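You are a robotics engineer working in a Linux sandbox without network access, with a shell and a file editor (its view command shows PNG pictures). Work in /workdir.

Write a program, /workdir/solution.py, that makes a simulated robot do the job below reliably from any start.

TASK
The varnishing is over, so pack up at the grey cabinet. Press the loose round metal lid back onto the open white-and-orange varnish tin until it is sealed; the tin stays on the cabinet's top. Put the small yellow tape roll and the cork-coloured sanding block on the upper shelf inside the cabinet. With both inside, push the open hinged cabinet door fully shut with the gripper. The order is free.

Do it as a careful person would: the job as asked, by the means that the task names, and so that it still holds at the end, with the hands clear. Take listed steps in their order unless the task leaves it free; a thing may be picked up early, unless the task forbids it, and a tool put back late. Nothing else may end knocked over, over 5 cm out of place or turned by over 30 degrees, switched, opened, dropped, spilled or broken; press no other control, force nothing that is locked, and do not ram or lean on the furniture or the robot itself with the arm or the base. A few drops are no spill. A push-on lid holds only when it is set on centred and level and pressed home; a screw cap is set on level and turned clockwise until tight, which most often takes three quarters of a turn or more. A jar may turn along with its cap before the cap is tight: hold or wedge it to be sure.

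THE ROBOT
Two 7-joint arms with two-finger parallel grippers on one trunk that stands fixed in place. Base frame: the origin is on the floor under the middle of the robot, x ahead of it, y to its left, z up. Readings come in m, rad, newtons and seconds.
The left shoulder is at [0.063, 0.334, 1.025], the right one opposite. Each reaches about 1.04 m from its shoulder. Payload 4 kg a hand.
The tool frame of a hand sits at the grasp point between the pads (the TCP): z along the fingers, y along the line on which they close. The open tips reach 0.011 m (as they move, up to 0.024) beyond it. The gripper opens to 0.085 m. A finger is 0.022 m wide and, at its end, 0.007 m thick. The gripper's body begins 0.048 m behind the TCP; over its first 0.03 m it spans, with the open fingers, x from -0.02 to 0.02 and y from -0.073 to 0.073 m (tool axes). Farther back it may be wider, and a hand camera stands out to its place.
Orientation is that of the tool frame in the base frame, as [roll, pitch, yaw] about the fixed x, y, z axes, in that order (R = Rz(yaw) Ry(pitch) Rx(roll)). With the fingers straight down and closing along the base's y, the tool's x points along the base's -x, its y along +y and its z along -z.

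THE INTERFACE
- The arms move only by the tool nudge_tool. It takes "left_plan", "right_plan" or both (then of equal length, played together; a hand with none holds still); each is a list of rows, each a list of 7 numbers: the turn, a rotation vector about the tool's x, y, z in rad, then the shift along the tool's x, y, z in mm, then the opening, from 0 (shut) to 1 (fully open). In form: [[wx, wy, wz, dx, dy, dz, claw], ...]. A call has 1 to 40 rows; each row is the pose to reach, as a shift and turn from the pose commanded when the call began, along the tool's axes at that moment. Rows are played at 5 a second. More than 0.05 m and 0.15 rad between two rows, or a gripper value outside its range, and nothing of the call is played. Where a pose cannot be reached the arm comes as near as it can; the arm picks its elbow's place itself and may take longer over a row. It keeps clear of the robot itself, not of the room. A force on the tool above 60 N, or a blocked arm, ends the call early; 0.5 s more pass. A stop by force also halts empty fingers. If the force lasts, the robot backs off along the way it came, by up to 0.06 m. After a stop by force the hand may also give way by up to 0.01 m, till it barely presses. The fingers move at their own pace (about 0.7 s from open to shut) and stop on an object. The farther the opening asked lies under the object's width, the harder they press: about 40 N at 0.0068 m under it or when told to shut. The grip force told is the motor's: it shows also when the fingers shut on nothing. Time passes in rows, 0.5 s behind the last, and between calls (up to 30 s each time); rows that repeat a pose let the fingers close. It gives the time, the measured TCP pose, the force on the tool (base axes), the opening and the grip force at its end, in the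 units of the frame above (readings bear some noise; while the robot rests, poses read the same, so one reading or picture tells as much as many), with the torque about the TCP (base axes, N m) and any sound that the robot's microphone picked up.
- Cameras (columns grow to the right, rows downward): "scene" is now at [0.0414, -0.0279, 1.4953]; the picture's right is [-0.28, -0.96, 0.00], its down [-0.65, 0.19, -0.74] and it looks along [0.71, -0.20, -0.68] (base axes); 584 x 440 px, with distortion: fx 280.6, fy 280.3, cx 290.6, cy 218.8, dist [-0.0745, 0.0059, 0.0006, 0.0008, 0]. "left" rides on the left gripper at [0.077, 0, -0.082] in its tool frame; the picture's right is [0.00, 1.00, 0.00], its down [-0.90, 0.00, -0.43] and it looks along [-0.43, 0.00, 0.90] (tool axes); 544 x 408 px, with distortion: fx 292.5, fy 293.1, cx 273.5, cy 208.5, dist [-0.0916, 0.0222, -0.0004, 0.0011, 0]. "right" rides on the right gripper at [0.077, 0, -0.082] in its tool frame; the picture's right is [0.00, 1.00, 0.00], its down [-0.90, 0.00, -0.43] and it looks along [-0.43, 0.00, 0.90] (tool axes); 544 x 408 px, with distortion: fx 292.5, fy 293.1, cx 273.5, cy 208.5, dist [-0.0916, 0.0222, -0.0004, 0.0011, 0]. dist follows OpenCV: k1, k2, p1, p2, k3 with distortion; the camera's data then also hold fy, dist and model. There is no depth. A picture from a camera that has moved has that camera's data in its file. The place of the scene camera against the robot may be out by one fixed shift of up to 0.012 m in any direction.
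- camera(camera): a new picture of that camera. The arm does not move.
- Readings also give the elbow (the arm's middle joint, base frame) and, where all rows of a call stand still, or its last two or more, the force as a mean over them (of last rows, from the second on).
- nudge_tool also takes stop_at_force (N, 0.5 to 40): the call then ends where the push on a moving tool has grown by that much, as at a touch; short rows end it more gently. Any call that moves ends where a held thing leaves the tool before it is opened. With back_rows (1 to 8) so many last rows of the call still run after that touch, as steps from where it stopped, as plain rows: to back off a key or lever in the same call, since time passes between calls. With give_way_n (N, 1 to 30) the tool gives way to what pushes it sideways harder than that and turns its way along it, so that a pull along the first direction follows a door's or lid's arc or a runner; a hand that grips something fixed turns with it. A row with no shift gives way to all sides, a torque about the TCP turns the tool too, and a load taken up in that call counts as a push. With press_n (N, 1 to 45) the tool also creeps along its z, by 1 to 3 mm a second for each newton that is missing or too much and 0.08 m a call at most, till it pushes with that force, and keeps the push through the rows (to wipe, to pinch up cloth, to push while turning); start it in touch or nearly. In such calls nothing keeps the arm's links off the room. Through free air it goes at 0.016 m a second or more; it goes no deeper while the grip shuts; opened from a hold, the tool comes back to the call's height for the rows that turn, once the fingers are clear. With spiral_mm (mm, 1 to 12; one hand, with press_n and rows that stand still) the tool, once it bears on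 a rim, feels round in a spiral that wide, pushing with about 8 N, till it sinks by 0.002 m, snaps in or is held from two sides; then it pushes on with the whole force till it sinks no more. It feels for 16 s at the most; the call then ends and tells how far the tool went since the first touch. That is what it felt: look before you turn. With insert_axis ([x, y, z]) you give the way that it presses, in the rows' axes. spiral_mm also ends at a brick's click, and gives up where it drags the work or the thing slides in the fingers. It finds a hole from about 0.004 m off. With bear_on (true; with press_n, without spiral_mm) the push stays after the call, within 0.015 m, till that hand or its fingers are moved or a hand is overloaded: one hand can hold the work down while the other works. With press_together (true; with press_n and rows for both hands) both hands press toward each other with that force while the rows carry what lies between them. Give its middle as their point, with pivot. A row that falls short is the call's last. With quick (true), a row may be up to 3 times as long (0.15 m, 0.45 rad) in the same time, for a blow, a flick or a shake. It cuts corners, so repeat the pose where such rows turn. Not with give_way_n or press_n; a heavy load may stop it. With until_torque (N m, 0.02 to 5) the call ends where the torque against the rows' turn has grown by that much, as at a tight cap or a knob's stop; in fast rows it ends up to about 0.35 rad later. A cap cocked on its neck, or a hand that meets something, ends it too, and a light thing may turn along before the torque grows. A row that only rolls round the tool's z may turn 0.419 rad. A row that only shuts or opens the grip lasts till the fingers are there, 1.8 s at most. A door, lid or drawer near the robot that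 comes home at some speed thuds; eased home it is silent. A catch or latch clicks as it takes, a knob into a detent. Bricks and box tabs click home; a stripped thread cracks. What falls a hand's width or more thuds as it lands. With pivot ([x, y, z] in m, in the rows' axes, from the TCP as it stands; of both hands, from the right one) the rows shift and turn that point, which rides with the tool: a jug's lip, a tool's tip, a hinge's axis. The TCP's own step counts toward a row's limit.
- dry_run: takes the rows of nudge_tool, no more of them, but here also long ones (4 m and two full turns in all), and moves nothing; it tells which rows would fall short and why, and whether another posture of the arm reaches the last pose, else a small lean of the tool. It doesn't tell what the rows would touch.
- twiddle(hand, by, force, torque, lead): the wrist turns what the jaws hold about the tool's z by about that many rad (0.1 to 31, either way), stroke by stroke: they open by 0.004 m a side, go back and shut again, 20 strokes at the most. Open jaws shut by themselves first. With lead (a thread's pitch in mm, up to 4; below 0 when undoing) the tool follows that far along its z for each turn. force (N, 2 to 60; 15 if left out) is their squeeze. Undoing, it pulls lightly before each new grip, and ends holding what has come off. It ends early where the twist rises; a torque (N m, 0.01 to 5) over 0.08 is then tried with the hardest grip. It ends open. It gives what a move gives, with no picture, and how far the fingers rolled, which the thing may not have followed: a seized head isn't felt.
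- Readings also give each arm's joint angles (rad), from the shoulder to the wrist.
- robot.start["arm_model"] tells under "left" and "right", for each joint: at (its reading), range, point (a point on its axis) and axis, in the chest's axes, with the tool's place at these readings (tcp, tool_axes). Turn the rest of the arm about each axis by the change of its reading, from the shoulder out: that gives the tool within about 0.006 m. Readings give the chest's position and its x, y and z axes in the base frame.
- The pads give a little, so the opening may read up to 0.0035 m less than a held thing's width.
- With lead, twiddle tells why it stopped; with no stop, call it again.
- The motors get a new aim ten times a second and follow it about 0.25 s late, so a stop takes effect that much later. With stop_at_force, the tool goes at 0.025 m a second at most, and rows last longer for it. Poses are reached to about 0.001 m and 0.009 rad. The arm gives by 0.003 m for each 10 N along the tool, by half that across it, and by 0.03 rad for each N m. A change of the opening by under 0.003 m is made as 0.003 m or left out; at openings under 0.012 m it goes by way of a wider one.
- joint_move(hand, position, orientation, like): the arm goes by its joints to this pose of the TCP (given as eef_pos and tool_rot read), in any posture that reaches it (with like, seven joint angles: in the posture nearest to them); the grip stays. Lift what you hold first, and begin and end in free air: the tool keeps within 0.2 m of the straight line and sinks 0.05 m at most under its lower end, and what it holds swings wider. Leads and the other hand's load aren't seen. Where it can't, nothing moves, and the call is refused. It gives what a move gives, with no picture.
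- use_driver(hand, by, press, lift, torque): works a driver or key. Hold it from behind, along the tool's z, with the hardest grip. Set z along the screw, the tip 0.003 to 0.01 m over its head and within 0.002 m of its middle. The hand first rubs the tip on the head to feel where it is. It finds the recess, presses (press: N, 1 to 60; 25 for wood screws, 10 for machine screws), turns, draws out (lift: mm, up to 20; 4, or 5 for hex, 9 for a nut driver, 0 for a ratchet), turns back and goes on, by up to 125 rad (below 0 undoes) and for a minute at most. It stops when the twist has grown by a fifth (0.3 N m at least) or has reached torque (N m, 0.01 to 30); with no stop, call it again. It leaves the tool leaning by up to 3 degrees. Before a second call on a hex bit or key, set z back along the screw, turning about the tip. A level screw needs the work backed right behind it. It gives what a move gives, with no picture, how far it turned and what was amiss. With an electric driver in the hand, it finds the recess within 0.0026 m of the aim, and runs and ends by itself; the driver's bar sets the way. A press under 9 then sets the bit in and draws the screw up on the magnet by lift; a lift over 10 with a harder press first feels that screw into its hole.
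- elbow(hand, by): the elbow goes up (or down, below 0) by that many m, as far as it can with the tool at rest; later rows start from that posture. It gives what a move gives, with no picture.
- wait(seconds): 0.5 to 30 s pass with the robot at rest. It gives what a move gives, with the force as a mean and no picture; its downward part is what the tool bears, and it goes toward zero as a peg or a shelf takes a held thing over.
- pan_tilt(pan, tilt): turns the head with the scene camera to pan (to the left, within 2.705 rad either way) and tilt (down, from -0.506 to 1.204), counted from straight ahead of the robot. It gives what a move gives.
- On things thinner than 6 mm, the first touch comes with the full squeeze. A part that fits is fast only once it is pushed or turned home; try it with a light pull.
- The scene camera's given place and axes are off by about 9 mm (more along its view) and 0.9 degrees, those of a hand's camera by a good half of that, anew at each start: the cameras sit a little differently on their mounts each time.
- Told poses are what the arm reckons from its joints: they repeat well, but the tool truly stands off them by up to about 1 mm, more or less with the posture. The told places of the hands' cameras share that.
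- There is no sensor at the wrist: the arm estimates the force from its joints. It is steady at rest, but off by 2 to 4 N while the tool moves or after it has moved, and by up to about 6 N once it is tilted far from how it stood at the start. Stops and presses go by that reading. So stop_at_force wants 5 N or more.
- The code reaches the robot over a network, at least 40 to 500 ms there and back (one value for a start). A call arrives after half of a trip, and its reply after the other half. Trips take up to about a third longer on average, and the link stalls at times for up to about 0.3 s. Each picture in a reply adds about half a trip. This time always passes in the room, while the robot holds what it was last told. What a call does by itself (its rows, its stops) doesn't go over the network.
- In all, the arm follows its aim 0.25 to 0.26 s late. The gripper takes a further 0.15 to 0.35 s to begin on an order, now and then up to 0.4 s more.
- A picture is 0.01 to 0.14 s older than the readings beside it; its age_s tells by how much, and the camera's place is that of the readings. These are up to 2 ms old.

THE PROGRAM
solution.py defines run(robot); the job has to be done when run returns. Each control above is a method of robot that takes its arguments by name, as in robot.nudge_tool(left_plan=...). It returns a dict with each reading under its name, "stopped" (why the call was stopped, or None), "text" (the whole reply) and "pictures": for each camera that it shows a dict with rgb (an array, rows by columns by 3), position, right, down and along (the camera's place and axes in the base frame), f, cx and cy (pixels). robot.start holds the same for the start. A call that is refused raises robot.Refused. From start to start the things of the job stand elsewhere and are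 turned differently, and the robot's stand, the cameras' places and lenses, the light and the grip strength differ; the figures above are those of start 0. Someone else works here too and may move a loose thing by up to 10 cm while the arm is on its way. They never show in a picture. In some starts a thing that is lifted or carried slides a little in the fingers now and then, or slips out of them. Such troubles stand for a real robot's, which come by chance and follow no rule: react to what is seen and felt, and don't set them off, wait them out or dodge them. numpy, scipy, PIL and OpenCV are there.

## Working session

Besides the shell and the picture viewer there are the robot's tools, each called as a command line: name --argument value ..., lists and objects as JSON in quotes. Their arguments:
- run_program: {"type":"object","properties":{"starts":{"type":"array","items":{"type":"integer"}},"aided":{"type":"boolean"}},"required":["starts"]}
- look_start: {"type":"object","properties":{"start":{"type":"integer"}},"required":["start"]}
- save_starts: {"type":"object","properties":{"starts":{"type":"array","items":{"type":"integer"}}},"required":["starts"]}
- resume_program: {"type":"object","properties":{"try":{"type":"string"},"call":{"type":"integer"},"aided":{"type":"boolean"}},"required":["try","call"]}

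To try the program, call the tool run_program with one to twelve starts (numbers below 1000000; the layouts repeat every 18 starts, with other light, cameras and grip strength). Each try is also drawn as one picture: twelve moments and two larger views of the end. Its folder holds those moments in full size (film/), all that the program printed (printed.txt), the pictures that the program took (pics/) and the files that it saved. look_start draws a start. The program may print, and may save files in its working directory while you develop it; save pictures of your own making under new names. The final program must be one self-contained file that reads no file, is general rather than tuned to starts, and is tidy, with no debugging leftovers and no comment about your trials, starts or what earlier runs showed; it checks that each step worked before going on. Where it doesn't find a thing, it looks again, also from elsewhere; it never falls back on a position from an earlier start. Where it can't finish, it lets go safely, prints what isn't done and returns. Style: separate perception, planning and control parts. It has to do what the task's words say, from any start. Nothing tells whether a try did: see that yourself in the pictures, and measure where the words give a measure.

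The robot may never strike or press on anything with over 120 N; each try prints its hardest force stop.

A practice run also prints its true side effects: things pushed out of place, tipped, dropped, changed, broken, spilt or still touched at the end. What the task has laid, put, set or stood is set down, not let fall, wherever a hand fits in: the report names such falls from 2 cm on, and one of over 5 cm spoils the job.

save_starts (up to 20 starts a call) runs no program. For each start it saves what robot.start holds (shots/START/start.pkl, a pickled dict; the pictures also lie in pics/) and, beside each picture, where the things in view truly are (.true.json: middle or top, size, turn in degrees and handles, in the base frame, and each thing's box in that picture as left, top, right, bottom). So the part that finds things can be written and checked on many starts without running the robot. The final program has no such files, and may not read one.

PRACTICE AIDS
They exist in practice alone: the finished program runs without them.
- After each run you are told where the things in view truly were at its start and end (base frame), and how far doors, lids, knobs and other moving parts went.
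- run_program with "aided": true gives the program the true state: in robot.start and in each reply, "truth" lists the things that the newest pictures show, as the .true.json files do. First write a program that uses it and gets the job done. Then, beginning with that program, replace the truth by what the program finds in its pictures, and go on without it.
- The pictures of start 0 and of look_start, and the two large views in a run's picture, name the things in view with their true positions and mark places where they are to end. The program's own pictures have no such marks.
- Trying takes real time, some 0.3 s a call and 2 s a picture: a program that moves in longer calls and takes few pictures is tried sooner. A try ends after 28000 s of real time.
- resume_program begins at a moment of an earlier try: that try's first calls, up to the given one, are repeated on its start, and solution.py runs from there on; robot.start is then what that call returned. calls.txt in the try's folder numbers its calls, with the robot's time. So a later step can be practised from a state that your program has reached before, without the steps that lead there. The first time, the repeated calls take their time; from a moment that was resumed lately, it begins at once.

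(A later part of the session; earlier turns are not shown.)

```bash
cd /workdir/dev; cat e_job.py
```

```text
# ======================================================================================
# The job
# ======================================================================================

Held = namedtuple("Held", "name thing balls way_back")
Carry = namedtuple("Carry", "hand load take put route sway")

LEEWAYS = (0.0, 0.015, 0.06)    # by how much the clutter may be taken as smaller, where the fingers feel their way
SWAYS = (1.0, 4.0)              # how unsteadily a thing may be carried; the second only where the first allows no route


class Worker:
    """Moves about the cabinet with one hand at a time, and keeps the scene up to date by looking."""

    def __init__(self, robot):
        self.body, self.scene = Body(robot), None
        self.hand = None            # the hand at work; the other one is parked
        self.held = None            # what it has taken off the top and not yet set down
        self.camera_errors = {}

    # ---- getting about ----

    def solids(self, without=(), leeway=0.0):
        scene, cabinet = self.scene, self.scene.cabinet
        solids = furniture(cabinet) + door_solids(cabinet, cabinet.door) + [Shrunk("clutter", scene.clutter, leeway)]
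        solids += [thing_solid(name, thing) for name, thing in {**scene.on_top, **scene.on_shelf}.items()]
        if "tin" not in scene.on_top:
            solids.append(Solid("tin", cabinet.place([DEPTH / 2, 0, TOP_Z]), np.array([DEPTH / 2, HALF_WIDTH, TIN_HEIGHT]), cabinet.yaw))
        return [solid for solid in solids if solid.name not in without]

    def planner(self, hand, opening=None, without=(), more=(), leeway=0.0, other_posture=None, **details):
        body = self.body
        details.setdefault("load", self.held.balls if self.held and hand == self.hand else ())
        return Planner(body.arms[hand], body.posture(hand), body.balls(OTHER[hand], other_posture),
                       self.solids(without, leeway) + list(more), body.opening(hand) if opening is None else opening, **details)

    def plans(self, hand, options, leeways=LEEWAYS, **details):
        """The plans for the options, with the least leeway that allows any."""
        for leeway in leeways if "touch" in details else leeways[:1]:
            plans = self.planner(hand, leeway=leeway, **details).plans(options)
            if plans:
                return plans
        return []

    def reach(self, options, hand=None, **details):
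        """Bring the hand to the first pose of the best option that it can carry out; return that plan."""
        hand = hand or self.hand
        plans, failure = self.plans(hand, options, **details), NoWay("no way to reach it")
        for sway, plan in product(SWAYS if self.held else (np.inf,), plans[:2] + plans[2::4][:4]):
            try:
                DBG('plan', len(options), len(plans), round(plan.cost, 2), plan.note, plan.first, sway)
                self.body.travel(hand, self.route(hand, plan.first, sway=sway))
                return plan
            except NoWay as refusal:
                DBG('NO ROUTE', refusal)
                failure = refusal
        raise failure

    def route(self, hand, posture, **details):
        route = self.planner(hand).route(posture, **details)
        if route is None:
            raise NoWay("no free route leads there")
        return route

    def park(self, hand):
        self.reach(parking_options(hand), hand)

    def parked_posture(self, hand):
        """The posture that the hand has, or would have, while the other one works."""
        plans = self.plans(hand, parking_options(hand)) if hand == self.hand else []
        return plans[0].first if plans else self.body.posture(hand)

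    def prospects(self, hand, options, **details):
        """The plans that the hand would have, with the other one parked."""
        return self.plans(hand, options, other_posture=self.parked_posture(OTHER[hand]), **details)

    def best_carry(self, name, holds, sway):
        """The best way to take a thing, carry it and put it down; or None.

        holds has, for each way of holding it: the hand, the balls that it then fills, and the plans for taking and for putting.
        """
        pairs = [(hand, load, *best_pair(takes, puts, self.body.posture(hand))) for hand, load, takes, puts in holds if takes and puts]
        for hand, load, take, put, cost in sorted(pairs, key=lambda pair: pair[-1] + 0.7 * (pair[0] != self.hand))[:4]:
            planner = self.planner(hand, without=(name,), load=load, other_posture=self.parked_posture(OTHER[hand]))
            route = planner.route(put.first, take.last, sway)
            DBG('carry', name, hand, round(cost, 2), take.note, put.note, 'sway', sway, 'route', route and len(route))
            if route is not None:
                return Carry(hand, load, take, put, route, sway)
        return None

    def begin(self, carry):
        """Bring the carry's hand to where it starts to take the thing."""
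        self.work_with(carry.hand)
        self.calibrate()
        self.body.travel(carry.hand, self.route(carry.hand, carry.take.first))

    def work_with(self, hand):
        if hand != self.hand:
            self.park(OTHER[hand])
            self.hand = hand

    def reach_with_either(self, options, **details):
        """As reach, but the other hand takes over where the working one finds no way."""
        try:
            return self.reach(options, **details)
        except NoWay:
            if not self.prospects(OTHER[self.hand], options, **details):
                raise
        self.work_with(OTHER[self.hand])
        return self.reach(options, **details)

    def outward(self, point, hand=None):
        return heading_of(point - self.body.arms[hand or self.hand].shoulder)

    # ---- looking ----

    def view(self, camera, picture=None):
        doubt = 0.035 if camera == "scene" else 0.0 if camera in self.camera_errors else 0.012
        picture = picture or self.body.picture(camera)
        return View(picture, self.camera_errors.get(camera, np.zeros(6)), self.body.all_balls(), doubt)

    def blinds(self, point):
        """The solids that may hide the point from a camera."""
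        return [solid for solid in self.solids() if solid.name in ("tin", "top", "left half", "door")
                and solid.distance(point) > 0.02]

    def face(self, point, distance, turn=0.0, pitch=0.9):
        """Hold the hand's camera so that it shows the point, and take a picture."""
        self.reach(look_options(point, distance, self.outward(point) + turn, pitch, self.blinds(point)))
        return self.view(self.hand)

    def face_door(self):
        return self.face(self.scene.cabinet.place([-0.05, -0.22, DOOR_TOP]), 0.26, pitch=0.8)

    def study(self, view, target=None):
        seen = self.scene.take_in(view, target)
        self.scene.carve(view)
        DBG('study', target, seen and (seen.place, round(seen.score, 2), round(seen.doubt, 4)), REPORT(self))
        return seen

    def find(self, name, turn=0.0, pitch=0.9):
        """Look closely at a thing on the top, and search for it if it is not where it was."""
        self.calibrate()
        for attempt, more in enumerate((0.0, 0.6, -0.6, 0.0)):
            if name not in self.scene.on_top:
                self.search(name)
            thing = self.scene.on_top[name]
            view = self.face(thing.place + UP * thing.shape.heights[-1], 0.14 + 0.04 * attempt, turn + more, pitch - 0.1 * attempt)
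            if self.study(view, name):
                return self.scene.on_top[name]
            if attempt:
                del self.scene.on_top[name]
        raise NotFound(f"the {name} was not found")

    def search(self, name):
        """Look over the whole top, from the head and then from several places of the hand."""
        self.scene.take_in(self.view("scene"), name)
        for u, v, turn in ((0.2, 0.0, 0.0), (0.2, 0.22, 0.0), (0.2, -0.22, 0.0), (0.3, -0.1, 0.7), (0.3, 0.1, -0.7)):
            if name in self.scene.on_top:
                return
            with suppress(NoWay):
                self.study(self.face(self.scene.cabinet.place([u, v, TOP_Z]), 0.26, turn), name)
        if name not in self.scene.on_top:
            raise NotFound(f"the {name} was not found on the top")

    def locate_cabinet(self):
        """Find the cabinet in the first pictures, turning the head if need be, and note what stands on it."""
        views = {camera: self.view(camera, picture) for camera, picture in self.body.readings["pictures"].items()}
        for pan in (0.0, -0.5, 0.5, None):
            cabinet, clearness = find_cabinet([views["scene"]])
            DBG('cabinet', cabinet.origin, np.degrees([cabinet.yaw, cabinet.door]), clearness)
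            if clearness > 0.18:
                break
            if pan is None:
                raise Trouble("the cabinet was not found")
            self.body.turn_head(pan, 0.8)
            views["scene"] = self.view("scene")
        closer, clearness = refine_cabinet([views[hand] for hand in HANDS], cabinet)
        self.scene = Scene(closer if clearness > 0.15 else cabinet)
        for camera in ("scene", *HANDS):
            self.scene.take_in(views[camera])
        DBG('start', REPORT(self))

    def calibrate(self):
        """Learn how the working hand's camera sits, by viewing one thing from several poses; then measure the cabinet."""
        for name, pitch in (("lid", 0.8), ("lid", 0.6), ("tape", 0.9), ("block", 0.9), ("lid", 1.1)):
            if self.hand in self.camera_errors:
                return
            if name in self.scene.wanted:
                with suppress(NoWay, NotFound):
                    self.calibrate_on(name, pitch)
        if self.hand not in self.camera_errors:
            raise Trouble("the hand's camera could not be calibrated")

    def calibrate_on(self, name, pitch):
        if name not in self.scene.on_top:
            self.search(name)
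        top = UP * self.scene.on_top[name].shape.heights[-1]
        point = self.scene.on_top[name].place + top
        plan = self.reach(calibration_options(point, self.outward(point), pitch, self.blinds(point)))
        views, shots = [], []
        for pose in plan.poses:
            if views:
                self.body.go(self.hand, pose)
            views.append(self.view(self.hand))
            seen = self.scene.spot(views[-1], name)
            if seen is not None:
                shots.append((views[-1].picture, views[-1].project(seen.place + top)[0], seen.place))
                self.scene.on_top[name] = seen
        if len(shots) < 4:
            return
        error, point, misfit = mounting_error(shots, point[2])
        DBG('calibration', len(shots), error, point, misfit)
        if misfit > 2.5:
            return
        views = [view.corrected(error) for view in views]
        if not self.camera_errors:
            views.append(self.face_door().corrected(error))
            self.measure_cabinet([views[0], *views[-2:]])
        self.camera_errors[self.hand] = error
        for view in views:
            self.study(view)

    def measure_cabinet(self, views):
        cabinet, clearness = refine_cabinet(views, self.scene.cabinet)
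        DBG('cabinet', cabinet.origin, np.degrees([cabinet.yaw, cabinet.door]), clearness)
        if clearness < 0.15:
            raise NotFound("the cabinet did not show clearly")
        self.scene.cabinet, self.scene.clutter = cabinet, Clutter(cabinet)

    # ---- holding ----

    def take(self, name, balls, least_opening, way_back):
        """Note that the hand holds a thing, which those balls fill.

        way_back tells how to put it back: the poses over its place, down there and away, and the opening that lets it go.
        """
        self.held = Held(name, self.scene.on_top.pop(name), balls, way_back)
        self.scene.wanted.discard(name)
        self.body.least_opening[self.hand] = least_opening

    def set_down(self, down, away, opening):
        """Lower the held thing till it rests, let go and draw back."""
        if self.body.feel(self.hand, shifted(down, -UP * 0.002), 6) > 0.008:
            self.body.feel(self.hand, shifted(down, -UP * 0.002), 10)
        self.body.grip(self.hand, opening)
        self.held = None
        self.body.move(self.hand, away, speed=0.06)
        self.body.grip(self.hand, FULL_OPENING)

    def empty_hand(self):
        """After a trouble, put back what is still held. What has slipped out is to be sought below the hand."""
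        if self.held is None:
            return
        name, thing, _, (over, down, away, opening) = self.held
        if self.hand in self.body.least_opening:
            self.reach([Option(0.0, [over, down])], touch=("top",))
            self.set_down(down, away, opening)
        else:
            thing, self.held = thing._replace(place=self.body.pose(self.hand).p), None
            self.body.grip(self.hand, FULL_OPENING)
        self.scene.expect(name, thing)


class Sealing:
    """Brings the lid to the front edge, pinches it, sets it on the tin, centres it and presses it home."""

    aim = "the lid pressed onto the tin"

    def __init__(self, worker):
        self.worker, self.body = worker, worker.body
        self.done = False
        self.carrier = None         # the hand that took the lid to the tin, as long as it may lie there
        self.came_along = 0.0       # the heading along which it came
        self.sounds_before = 0      # how many sounds had been heard by then
        self.centrings = 0

    def run(self):
        worker = self.worker
        if self.carrier is None:
            worker.find("tin")
            self.bring_to_edge()
            self.carry()
        self.centre_and_press()
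        self.done = True

    def bring_to_edge(self):
        """A lid is too thin to be pinched off the top, so it is slid part of the way over the edge."""
        worker, scene = self.worker, self.worker.scene
        for _ in range(5):
            lid = worker.find("lid")
            if scene.cabinet.local(lid.place)[0] < LID_AT_EDGE + 0.005:
                return
            obstacles = [thing_solid(name, thing) for name, thing in scene.on_top.items() if name != "lid"]
            options = lid_push_options(scene.cabinet, lid, obstacles)
            plan = worker.reach_with_either(options, opening=PUSH_OPENING, without=("lid",), touch=("top",))
            seen = scene.spot(worker.view(worker.hand), "lid")
            DBG('before push', seen and (seen.place - lid.place, seen.score))
            if seen is None or flat_distance(seen.place, lid.place) < 0.005 + seen.doubt:
                self.push(*plan.poses)
                scene.on_top["lid"] = lid._replace(place=plan.note)
        raise Trouble("the lid did not come to the edge")

    def push(self, hover, start, end, away):
        body, hand = self.body, self.worker.hand
        body.grip(hand, PUSH_OPENING)
        body.go(hand, shifted(start, UP * 0.03))
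        height = body.feel(hand, shifted(start, -UP * 0.008), 5, speed=0.012) - 0.007
< truncated lines 311-372 >
...None else flat_distance(seen.place, tin.place) < 0.006 + seen.doubt + 0.006 * confirmed:
                return plan
            confirmed = flat_distance(worker.find("tin").place, tin.place) < 0.005
        raise Trouble("the tin did not stay in place")

    def look_at_lid(self):
        """Where the lid lies on the tin. If it is not there, both are to be sought on the top again."""
        worker, scene = self.worker, self.worker.scene
        worker.work_with(self.carrier)
        for attempt, turn in enumerate((0.0, 0.6, -0.6) if "tin" in scene.on_top else ()):
            seen = scene.spot_lid_on_tin(worker.face(at_height(scene.on_top["tin"].place, RIM_Z), 0.11 + 0.05 * attempt, turn, 0.8))
            if seen is not None:
                DBG('lid on tin', seen.place, seen.place - scene.on_top["tin"].place, seen.score)
                scene.wanted -= {"tin", "lid"}
                scene.on_top.pop("lid", None)
                return at_height(seen.place, TOP_Z)
        self.carrier = None
        scene.wanted |= {"tin", "lid"}
        raise Trouble("the lid is not on the tin")

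    def centre_and_press(self):
        """Each centring may shove the tin a little, so it is done a few times at most."""
        scene = self.worker.scene
        lid = self.look_at_lid()
        while self.centrings < 5:
            if flat_distance(lid, scene.on_top["tin"].place) > 0.035:
                # The tin has been moved, with the lid on it.
                short = 0.0 if self.centrings else LID_SET_SHORT
                scene.on_top["tin"] = scene.on_top["tin"]._replace(place=lid + short * level(self.came_along))
            tin, offset = scene.on_top["tin"], scene.on_top["tin"].place - lid
            heading = heading_of(offset) if np.linalg.norm(offset) > 0.008 else self.came_along + 0.5 * np.sin(1.6 * self.centrings)
            self.centre(tin, heading, 0.003 if self.centrings else 0.001)
            self.centrings += 1
            lid = self.look_at_lid()
            if flat_distance(lid, tin.place) < 0.007:
                scene.on_top["tin"] = tin._replace(place=lid)
                if self.press(lid):
                    return
        raise Trouble("the lid did not snap home")

    def centre(self, tin, heading, further):
        _, start, end = self.worker.reach_with_either(centring_options(tin, heading, further), opening=CENTRING_OPENING, touch=("tin",)).poses
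        body, hand = self.body, self.worker.hand
        body.grip(hand, CENTRING_OPENING)
        body.go(hand, start)
        body.feel(hand, end, 10)
        body.move(hand, start, speed=0.06)
        body.grip(hand, FULL_OPENING)

    def press(self, place):
        """Press the lid's middle ever harder; tell whether it snapped home."""
        _, over, on_lid = self.worker.reach_with_either(press_options(place, self.worker.outward(place)), opening=0.0, touch=("tin",)).poses
        body, hand = self.body, self.worker.hand
        body.grip(hand, 0.0)
        body.go(hand, over)
        if abs(body.feel(hand, shifted(on_lid, -UP * 0.008), 5, speed=0.012) - 0.008) < 0.005:
            for force in (26, 35, 43):
                body.press(hand, -UP, force)
                if body.heard("snap", self.sounds_before):
                    break
        body.rise(hand, HOVER + 0.02)
        body.grip(hand, FULL_OPENING)
        return body.heard("snap", self.sounds_before)


class Shelving:
    """Puts one thing on the upper shelf; first sets it down elsewhere on the top if no hand can take it there at once."""

    def __init__(self, worker, name):
        self.worker, self.body, self.name = worker, worker.body, name
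        self.aim = f"the {name} on the upper shelf"
        self.missed = []            # the headings and pitches of the grasps that have failed where it lies now
        self.looked_with = set()    # the hands that have looked at it closely
        self.stagings = 0           # how often it has been set down elsewhere on the top
        self.regrips = 0            # how often it has been let go again because it sat badly in the fingers

    @property
    def done(self):
        return self.name in self.worker.scene.on_shelf

    def run(self):
        for _ in range(5):
            try:
                self.worker.find(self.name, 0.5)
            except NotFound:
                if not self.seen_on_shelf(self.worker.scene.cabinet.place([0.12, HINGE_V / 2, SHELF_Z])):
                    raise
            else:
                self.looked_with.add(self.worker.hand)
                self.fetch(self.worker.find(self.name, -0.5))
            if self.done:
                return
        raise Trouble("it could not be laid so that a hand can shelve it")

    def fetch(self, thing):
        worker, body = self.worker, self.body
        carry, to_shelf, leeway = self.choose_carry(thing)
        hand = carry.hand
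        if leeway and hand not in self.looked_with:
            # The other hand's camera will tell better how much room there is.
            return worker.work_with(hand)
        self.missed.append(carry.take.note)
        worker.begin(carry)
        hold, hover, grasp = self.pick(thing, *carry.take.note)
        self.missed = []
        worker.take(self.name, carry.load, grasp_width(thing.shape) - 0.012, (hover, grasp, hover, FULL_OPENING))
        SNAP(worker, self.name + ' gripped')
        body.go(hand, hover)
        for posture in worker.route(hand, carry.put.first, sway=carry.sway, known=carry.route):
            # As long as it can be put back on the top, a thing that has slid is taken anew.
            if self.regrips < 3 and body.pose(hand).p[2] > TOP_Z and hold.has_slid(worker.view(hand), body.pose(hand)):
                self.regrips += 1
                raise Trouble("it slid in the fingers")
            SNAP(worker, self.name + ' carried')
            body.travel(hand, [posture])
        SNAP(worker, self.name + ' arrived')
        (self.put_on_shelf if to_shelf else self.put_on_top)(carry.put, thing.shape)

    def choose_carry(self, thing):
        """The most careful carry that is possible, whether it goes straight to the shelf, and the leeway that it needs."""
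        worker, cabinet, shape = self.worker, self.worker.scene.cabinet, thing.shape

        @lru_cache(None)
        def takes(hand, pitch, leeway):
            options = grasp_options(thing, pitch, worker.outward(thing.place, hand), self.missed)
            return worker.prospects(hand, options, leeways=(leeway,), opening=FULL_OPENING, without=(self.name,), touch=("top",))

        @lru_cache(None)
        def puts(hand, pitch, to_shelf):
            if to_shelf:
                options = shelf_options(cabinet, shape, pitch) if pitch in SHELF_PITCHES else []
            else:
                taker = max(HANDS, key=lambda each: sum(len(puts(each, slope, True)) for slope in SHELF_PITCHES))
                options = staging_options(cabinet, shape, pitch, self.body.arms[taker].shoulder)
            return worker.prospects(hand, options, opening=FULL_OPENING, without=(self.name,), touch=("shelf" if to_shelf else "top",),
                                    load=load_balls(shape, pitch))

        def risk(way):
            to_shelf, leeway, sway = way
            return (0 if to_shelf else 2 + 3 * self.stagings) + leeway * (100 + 50 * len(self.missed)) + sway

        for to_shelf, leeway, sway in sorted(product((True, False), LEEWAYS, SWAYS), key=risk):
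            holds = [(hand, load_balls(shape, pitch), takes(hand, pitch, leeway), puts(hand, pitch, to_shelf))
                     for hand in HANDS for pitch in GRASP_PITCHES if takes(hand, pitch, leeway)]
            carry = worker.best_carry(self.name, holds, sway)
            if carry is not None:
                DBG('grasp', self.name, carry.hand, np.degrees(carry.take.note), to_shelf, leeway, sway)
                return carry, to_shelf, leeway
        raise NoWay("neither hand can take it")

    def pick(self, thing, heading, pitch):
        """Take a last look at the thing and close the hand on it; return its hold, and the poses over it and on it."""
        worker, body, hand = self.worker, self.body, self.worker.hand
        seen = worker.study(worker.view(hand), self.name)
        turn = np.pi if seen is None or seen.shape is not thing.shape else min(wrap(grasp_headings(seen) - heading), key=abs)
        if abs(turn) > 0.15 or flat_distance(seen.place, thing.place) > 0.008 + seen.doubt + thing.doubt:
            self.missed = self.missed if seen is None else []
            raise Trouble("it no longer lay where it was seen")
        hover, grasp, _ = grasp_chain(seen, heading + turn, pitch)
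        body.go(hand, hover)
        width = grasp_width(seen.shape)
        if body.feel(hand, grasp, 8, speed=0.025) < 0.005 and width - 0.008 < body.grip(hand, 0.0) < width + 0.005:
            view = worker.view(hand)
            gripped = worker.scene.spot(view, self.name)
            DBG('held: gripped', gripped and (gripped.place - seen.place, gripped.score))
            if self.regrips >= 3 or (gripped is not None and flat_distance(gripped.place, seen.place) < 0.012):
                return Hold(view, body.pose(hand), seen), hover, grasp
            self.regrips += 1
        body.grip(hand, FULL_OPENING)
        body.move(hand, hover)
        raise Trouble("the fingers missed it")

    def put_on_shelf(self, plan, shape):
        worker, body, hand = self.worker, self.body, self.worker.hand
        outside, over, down = plan.poses
        try:
            body.go(hand, over, speed=0.18)
            worker.set_down(down, over, FULL_OPENING)
            worker.scene.on_shelf[self.name] = Sighting(*plan.note, shape, doubt=0.02)
        finally:
            body.move(hand, outside)
        self.seen_on_shelf(plan.note[0])

    def put_on_top(self, plan, shape):
        over, down = plan.poses
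        self.worker.set_down(down, over, FULL_OPENING)
        self.worker.scene.expect(self.name, Sighting(*plan.note, shape))
        self.stagings += 1

    def seen_on_shelf(self, place):
        """Does the thing show on the shelf, from where the hand is or from elsewhere?"""
        worker, scene = self.worker, self.worker.scene
        for turn in (None, 0.0, 0.5, -0.5):
            with suppress(NoWay):
                seen = scene.spot_on_shelf(worker.view(worker.hand) if turn is None else worker.face(place, 0.25, turn, 0.6), self.name)
                DBG('shelf', self.name, seen and (scene.cabinet.local(seen.place), seen.place - place, seen.score))
                if seen is not None:
                    scene.on_shelf[self.name] = seen
                    return True
        return False


class Shutting:
    """Swings the door round from above, then pushes it home from the front."""

    aim = "the door shut"

    def __init__(self, worker):
        self.worker, self.body = worker, worker.body
        self.done = False

    def run(self):
        if self.look_at_door() > DOOR_AJAR + 0.15:
            self.swing_round()
            if self.look_at_door() > DOOR_AJAR + 0.15:
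                raise Trouble("the door did not swing round")
        self.push_home()
        if self.look_at_door() > 0:
            raise Trouble("the door did not stay shut")
        self.done = True

    def look_at_door(self):
        """The door's angle: as a picture shows it stand out, else as the hand has left it."""
        cabinet = self.worker.scene.cabinet
        seen = door_angle(self.worker.face_door(), cabinet)
        DBG('door', seen and np.degrees(seen))
        cabinet.door = cabinet.door if seen is None else seen
        return cabinet.door

    def swing_round(self):
        worker, body, cabinet = self.worker, self.body, self.worker.scene.cabinet
        swept = [solid for angle in np.linspace(DOOR_AJAR, cabinet.door, 14) for solid in door_solids(cabinet, angle)]
        hover, start, *arc, _ = worker.reach_with_either(door_swing_options(cabinet), opening=0.0, more=swept, touch=("door",)).poses
        hand = worker.hand
        body.grip(hand, 0.0)
        if body.feel(hand, start, 8, speed=0.025) < 0.005 and not body.move(hand, *arc, speed=0.05):
            cabinet.door = DOOR_AJAR
        body.rise(hand, hover.p[2] - body.aim[hand].p[2])
        body.grip(hand, FULL_OPENING)

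    def push_home(self):
        """Push till the catch has clicked and the fingers feel the door flush with the cabinet's front."""
        worker, body, cabinet = self.worker, self.body, self.worker.scene.cabinet
        _, *arc, shut = worker.reach_with_either(door_home_options(cabinet), opening=0.0, without=("door", "handle"),
                                                 more=door_solids(cabinet, 0.0), touch=("door",)).poses
        hand, sounds_before = worker.hand, len(body.sounds)

        def gap():
            return (shut.p - body.pose(hand).p) @ cabinet.inward

        body.grip(hand, 0.0)
        body.move(hand, *arc, speed=0.05)
        body.feel(hand, shifted(shut, cabinet.inward * 0.008), 7)
        for force in (18, 30, 44):
            if gap() < (0.004 if body.heard("click", sounds_before) else 0.0):
                break
            body.press(hand, cabinet.inward, force)
        left_open = gap()
        DBG('door gap', left_open, body.heard("click", sounds_before))
        body.move(hand, shifted(shut, -cabinet.inward * (left_open + 0.08)))
        body.grip(hand, FULL_OPENING)
        cabinet.door = left_open / DOOR_WIDTH if left_open > 0.004 else 0.0


def pursue(worker, task, hand, troubles):
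    """Try a task a few times, beginning with that hand."""
    for attempt in range(6):
        try:
            DBG('=====', task.aim, hand, attempt)
            worker.empty_hand()
            worker.work_with(worker.hand if attempt and worker.hand else hand)
            return task.run()
        except troubles as trouble:
            DBG('TROUBLE', traceback.format_exc())
            DUMP(worker)
            print(f"To get {task.aim}: {trouble}.")
            if isinstance(trouble, (NoWay, NotFound)):
                return None


def run(robot):
    worker, troubles = Worker(robot), (Trouble, robot.Refused)
    shelving, shutting = [Shelving(worker, "tape"), Shelving(worker, "block")], Shutting(worker)
    tasks = [*shelving, shutting, Sealing(worker)]
    try:
        worker.locate_cabinet()
    except troubles as trouble:
        print(f"Nothing is done: {trouble}.")
        return
    for hand in ("right", "left", "right"):
        for task in tasks:
            if not task.done and (task is not shutting or all(each.done for each in shelving)):
                pursue(worker, task, hand, troubles)
    with suppress(*troubles):
        worker.empty_hand()
        worker.park(worker.hand or "right")
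    DUMP(worker, 'end')
    DBG('END', [task.done for task in tasks], worker.body.readings['clock'])
    for task in tasks:
        print(f"{'Done' if task.done else 'Not done'}: {task.aim}.")
```

```bash
cd /workdir/dev; sed -n 295,380p e_job.py; cat d_ctrl.py dbg.py
```

```text
                return
            obstacles = [thing_solid(name, thing) for name, thing in scene.on_top.items() if name != "lid"]
            options = lid_push_options(scene.cabinet, lid, obstacles)
            plan = worker.reach_with_either(options, opening=PUSH_OPENING, without=("lid",), touch=("top",))
            seen = scene.spot(worker.view(worker.hand), "lid")
            DBG('before push', seen and (seen.place - lid.place, seen.score))
            if seen is None or flat_distance(seen.place, lid.place) < 0.005 + seen.doubt:
                self.push(*plan.poses)
                scene.on_top["lid"] = lid._replace(place=plan.note)
        raise Trouble("the lid did not come to the edge")

    def push(self, hover, start, end, away):
        body, hand = self.body, self.worker.hand
        body.grip(hand, PUSH_OPENING)
        body.go(hand, shifted(start, UP * 0.03))
        height = body.feel(hand, shifted(start, -UP * 0.008), 5, speed=0.012) - 0.007
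        DBG('touch', height)
        if height < 0.002:
            body.move(hand, start, end, speed=0.025, stop_at_force=15)
            body.move(hand, shifted(body.aim[hand], 0.005 * unit(start.p - end.p)))
        body.rise(hand, HOVER)
        body.grip(hand, FULL_OPENING)

    def choose_carry(self):
        worker, scene = self.worker, self.worker.scene
        holds = [(hand, LID_LOAD,
                  worker.prospects(hand, pinch_options(scene.cabinet, scene.on_top["lid"], roll),
                                   opening=PINCH_OPENING, without=("lid",), touch=("top",)),
                  worker.prospects(hand, set_on_options(scene.cabinet, scene.on_top["tin"], roll),
                                   opening=RELEASE_OPENING, without=("lid",), touch=("tin",), load=LID_LOAD))
                 for hand in HANDS for roll in (np.pi / 2, -np.pi / 2)]
        for sway in SWAYS:
            carry = worker.best_carry("lid", holds, sway)
            if carry is not None:
                return carry
        raise NoWay("neither hand can bring the lid to the tin")

    def pinch(self):
        """Take the lid by its overhanging edge; return the hand's roll and the poses before it, on it and over it."""
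        worker, body, scene = self.worker, self.body, self.worker.scene
        lid, carry = scene.on_top["lid"], self.choose_carry()
        hand, plan = carry.hand, carry.take
        worker.begin(carry)
        seen = scene.spot(worker.view(hand), "lid")
        DBG('before pinch', seen and (seen.place - lid.place, seen.score))
        if seen is not None and flat_distance(seen.place, lid.place) > 0.005 + seen.doubt:
            scene.on_top["lid"] = seen
            raise Trouble("the lid was moved")
        _, before, pinch, *lift = plan.poses
        body.grip(hand, PINCH_OPENING)
        body.go(hand, before)
        if body.feel(hand, pinch, 8) > 0.004 or not 0.0015 < body.grip(hand, 0.0) < 0.007:
            body.grip(hand, PINCH_OPENING)
            body.move(hand, before)
            raise Trouble("the fingers missed the lid")
        return plan.note, before, pinch, lift

    def carry(self):
        roll, before, pinch, lift = self.pinch()
        worker, body, hand = self.worker, self.body, self.worker.hand
        worker.take("lid", LID_LOAD, 0.0015, (lift[1], pinch, before, PINCH_OPENING))
        self.carrier, self.sounds_before, self.centrings = hand, len(body.sounds), 0
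        body.go(hand, lift[0], speed=0.05)
        body.go(hand, lift[1])
        plan = self.come_over_tin(roll)
        (_, over, down, away), self.came_along = plan.poses, plan.note
        body.go(hand, over)
        worker.set_down(down, away, RELEASE_OPENING)

    def come_over_tin(self, roll):
        """Bring the lid over the tin, and make sure that the tin still stands there; return the plan for setting it on."""
        worker, scene, confirmed = self.worker, self.worker.scene, False
        for _ in range(4):
            tin = scene.on_top["tin"]
            plan = worker.reach(set_on_options(scene.cabinet, tin, roll), opening=RELEASE_OPENING, touch=("tin",))
            seen = scene.spot(worker.view(worker.hand), "tin")
            DBG('before set-on', seen and (seen.place - tin.place, seen.score, seen.doubt))
            if confirmed if seen is None else flat_distance(seen.place, tin.place) < 0.006 + seen.doubt + 0.006 * confirmed:
                return plan
            confirmed = flat_distance(worker.find("tin").place, tin.place) < 0.005
        raise Trouble("the tin did not stay in place")

    def look_at_lid(self):
        """Where the lid lies on the tin. If it is not there, both are to be sought on the top again."""
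        worker, scene = self.worker, self.worker.scene
        worker.work_with(self.carrier)


# ======================================================================================
# Control
# ======================================================================================

class Body:
    """Drives the robot, and keeps its newest readings and the poses and openings last commanded."""

    def __init__(self, robot):
        self.robot, self.readings = robot, robot.start
        chest = np.array(robot.start["chest position"])
        self.arms = {hand: Arm(robot.start["arm_model"][hand], chest) for hand in HANDS}
        self.aim = {hand: self.pose(hand) for hand in HANDS}
        self.claw = {hand: FULL_OPENING for hand in HANDS}
        self.least_opening = {}     # for a hand that holds something: the opening under which it is empty
        self.sounds = []

    def pose(self, hand):
        return Pose(np.array(self.readings[hand + "_eef_pos"]),
                    Rotation.from_euler("xyz", self.readings[hand + "_tool_rot"]).as_matrix())

    def posture(self, hand):
        return np.array(self.readings[hand + "_joint angles"])

    def opening(self, hand):
        return self.readings[hand + "_gripper_width"]

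    def heard(self, sound, since):
        """Is that sound among those that came after the first so many?"""
        return any(sound in line for line in self.sounds[since:])

    def balls(self, hand, posture=None):
        posture = self.posture(hand) if posture is None else posture
        middles, radii = self.arms[hand].balls(posture, hand_balls(self.opening(hand)))
        return middles[0], radii

    def all_balls(self):
        return [np.concatenate(part) for part in zip(*map(self.balls, HANDS))]

    def listen(self, reply):
        self.sounds += [line for line in reply["text"].splitlines() if line.startswith("heard")]
        return reply

    def note(self, reply, hand, aim):
        """Keep a move's reply. Where the tool is not at its aim, the robot goes on from where the tool is."""
        self.readings = self.listen(reply)
        pose = self.pose(hand)
        there = np.linalg.norm(pose.p - aim.p) < 0.0025 and angle_between(pose.R, aim.R) < 0.025
        self.aim[hand] = aim if there and not reply["stopped"] else pose
        LOG(self, hand, aim)
        if hand in self.least_opening and (self.opening(hand) < self.least_opening[hand] or "left the tool" in str(reply["stopped"])):
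            del self.least_opening[hand]
            raise Slipped("it slipped out of the fingers")
        return reply["stopped"]

    def play(self, hand, poses, **options):
        """Play one row for each pose; tell why the call stopped early, if it did."""
        start, claw = self.aim[hand], float(np.clip(self.claw[hand] / FULL_OPENING, 0, 1))
        rows = [[*Rotation.from_matrix(start.R.T @ pose.R).as_rotvec().tolist(),
                 *(1000 * start.R.T @ (pose.p - start.p)).tolist(), claw] for pose in poses]
        return self.note(self.robot.nudge_tool(**{hand + "_plan": rows}, **options), hand, poses[-1])

    def move(self, hand, *poses, speed=0.12, **options):
        """Go through the poses in straight lines; tell why the move stopped early, if it did."""
        path = [self.aim[hand]]
        for pose in poses:
            path += between(path[-1], pose, steps_needed(path[-1], pose, speed / 5, 0.11))
        for first in range(1, len(path), 40):
            if self.play(hand, path[first:first + 40], **options):
                break
        return self.readings["stopped"]

    def go(self, hand, *poses, **options):
        """Move through free air, and make sure that the tool got there."""
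        self.move(hand, *poses, **options)
        if np.linalg.norm(self.pose(hand).p - poses[-1].p) > 0.006:
            raise Trouble("the hand did not get where it was sent")

    def feel(self, hand, goal, force, speed=0.02):
        """Move toward the goal till something is felt; tell how far short of it the tool stands."""
        way = unit(goal.p - self.pose(hand).p)
        self.move(hand, goal, speed=speed, stop_at_force=force)
        return float((goal.p - self.pose(hand).p) @ way)

    def rise(self, hand, height):
        self.move(hand, shifted(self.aim[hand], UP * height))

    def press(self, hand, direction, force):
        """Press along the direction with that force."""
        self.play(hand, [self.aim[hand]] * 12, press_n=force, insert_axis=(self.aim[hand].R.T @ direction).tolist())

    def grip(self, hand, opening):
        """Drive the fingers to an opening; tell the opening at which they came to rest."""
        self.least_opening.pop(hand, None)
        if opening != self.claw[hand] or abs(self.opening(hand) - opening) > 0.004:
            self.claw[hand] = opening
            self.play(hand, [self.aim[hand]] * 3)
        return self.opening(hand)

    def travel(self, hand, route):
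        """Go by the joints through the postures, in pieces that the robot accepts and that keep the tool near a straight line."""
        route = list(route)
        for _ in range(40):
            line = np.linspace(self.posture(hand), route[0], 25)
            tcp = self.arms[hand].forward(line)[2]
            last = max(k for k in range(1, 25) if k == 1 or nearly_straight(tcp[:k + 1]))
            while not self.swing(hand, line[last]):
                last //= 2
                if last == 0:
                    raise NoWay("the robot refused the move")
            if last == 24:
                route.pop(0)
            if not route:
                return
        raise NoWay("the arm did not come to the end of its route")

    def swing(self, hand, posture):
        """Go by the joints to a posture; tell whether the robot accepted the move."""
        pose = self.arms[hand].pose(posture)
        try:
            reply = self.robot.joint_move(hand=hand, position=pose.p.tolist(), like=posture.tolist(),
                                          orientation=Rotation.from_matrix(pose.R).as_euler("xyz").tolist())
        except self.robot.Refused:
            DBG('REFUSED', posture)
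            return False
        if self.note(reply, hand, pose):
            raise Trouble("the arm was stopped on its way")
        return True

    def turn_head(self, pan, tilt):
        self.readings = self.robot.pan_tilt(pan=float(pan), tilt=float(tilt))

    def picture(self, camera):
        return self.listen(self.robot.camera(camera=camera))["pictures"][camera]


def nearly_straight(points):
    line = np.linspace(points[0], points[-1], len(points))
    return (np.linalg.norm(points - line, axis=1).max() < 0.12
            and points[:, 2].min() > min(points[0, 2], points[-1, 2]) - 0.03)


import pickle, time, traceback
np.set_printoptions(precision=4, suppress=True, linewidth=200)
_LOGF=[]
def DBG(*a):
    if not _LOGF: _LOGF.append(open('log.txt','w'))
    print(*a,file=_LOGF[0],flush=True)
def LOG(b,h,aim):
    p=b.pose(h); r=b.readings
    extra=[l for l in r['text'].split('\n') if not l.startswith(('left_','right_','chest','head','clock','left joints','right joints','truth','stops so far'))]
    import sys
    f=sys._getframe(2); names=[]
    while f and len(names)<5: names.append(f.f_code.co_name); f=f.f_back
    DBG('   .',h[0],r['clock'],'<'.join(n for n in names if n not in('play','move','travel'))[:28],p.p,'err',np.round((p.p-aim.p)*1000,1),round(angle_between(p.R,aim.R),3),'F',r[h+'_contact_force'],'w',r[h+'_gripper_width'],r[h+'_gripper_force'],' | '.join(extra).replace("the commanded pose now lies on the row's line, as far along as the tool got",'').replace('the force on the tool changed by as much as was asked','force')[:300])
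def REPORT(w):
    return ' '.join('%s(%.3f %.3f %.0f s%.2f d%.0f)'%(n,*t.place[:2],np.degrees(t.yaw),t.score,t.doubt*1000) for n,t in w.scene.on_top.items())
_SN=[]
def SNAP(w,name):
    c=w.scene.cabinet; r=w.body.listen(w.body.robot.camera(camera=w.hand)); pose=w.body.pose(w.hand)
    tr=[t for t in r.get('truth',[]) if {'tape':'tape','block':'block','lid':'lid'}[name.split()[0]] in t['name']]
    t=w.held.thing
    _SN.append(dict(name=name,picture=r['pictures'][w.hand],balls=w.body.all_balls(),error=w.camera_errors[w.hand],cab=(*c.origin[:2],c.yaw,c.door),pose=tuple(pose),truth=tr,thing=(t.place,t.yaw,tuple(t.shape)),grasp=tuple(w.held.way_back[1])))
    pickle.dump(_SN,open('snaps.pkl','wb'))
    DBG('held',name,[(pose.R.T@(np.array(x['centre'])-pose.p)*1000).round(1) for x in tr if 'centre' in x])
_DN=[0]
def DUMP(w,why=''):
    s=w.scene
    if s is None: return
    c=s.cabinet; _DN[0]+=1
    T=lambda d:{n:(t.place,t.yaw,tuple(t.shape),t.score,t.doubt) for n,t in d.items()}
    pickle.dump(dict(cab=(*c.origin[:2],c.yaw,c.door),shown=s.clutter.shown.astype('f4'),marked=s.clutter.marked.astype('f4'),on_top=T(s.on_top),on_shelf=T(s.on_shelf),wanted=s.wanted,hand=w.hand,errors=w.camera_errors,
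        readings={k:v for k,v in w.body.readings.items() if k not in('pictures','truth')},model=w.body.robot.start['arm_model'],claw=w.body.claw),open('dump%d.pkl'%_DN[0],'wb'))
    DBG('DUMP',_DN[0],why)
```

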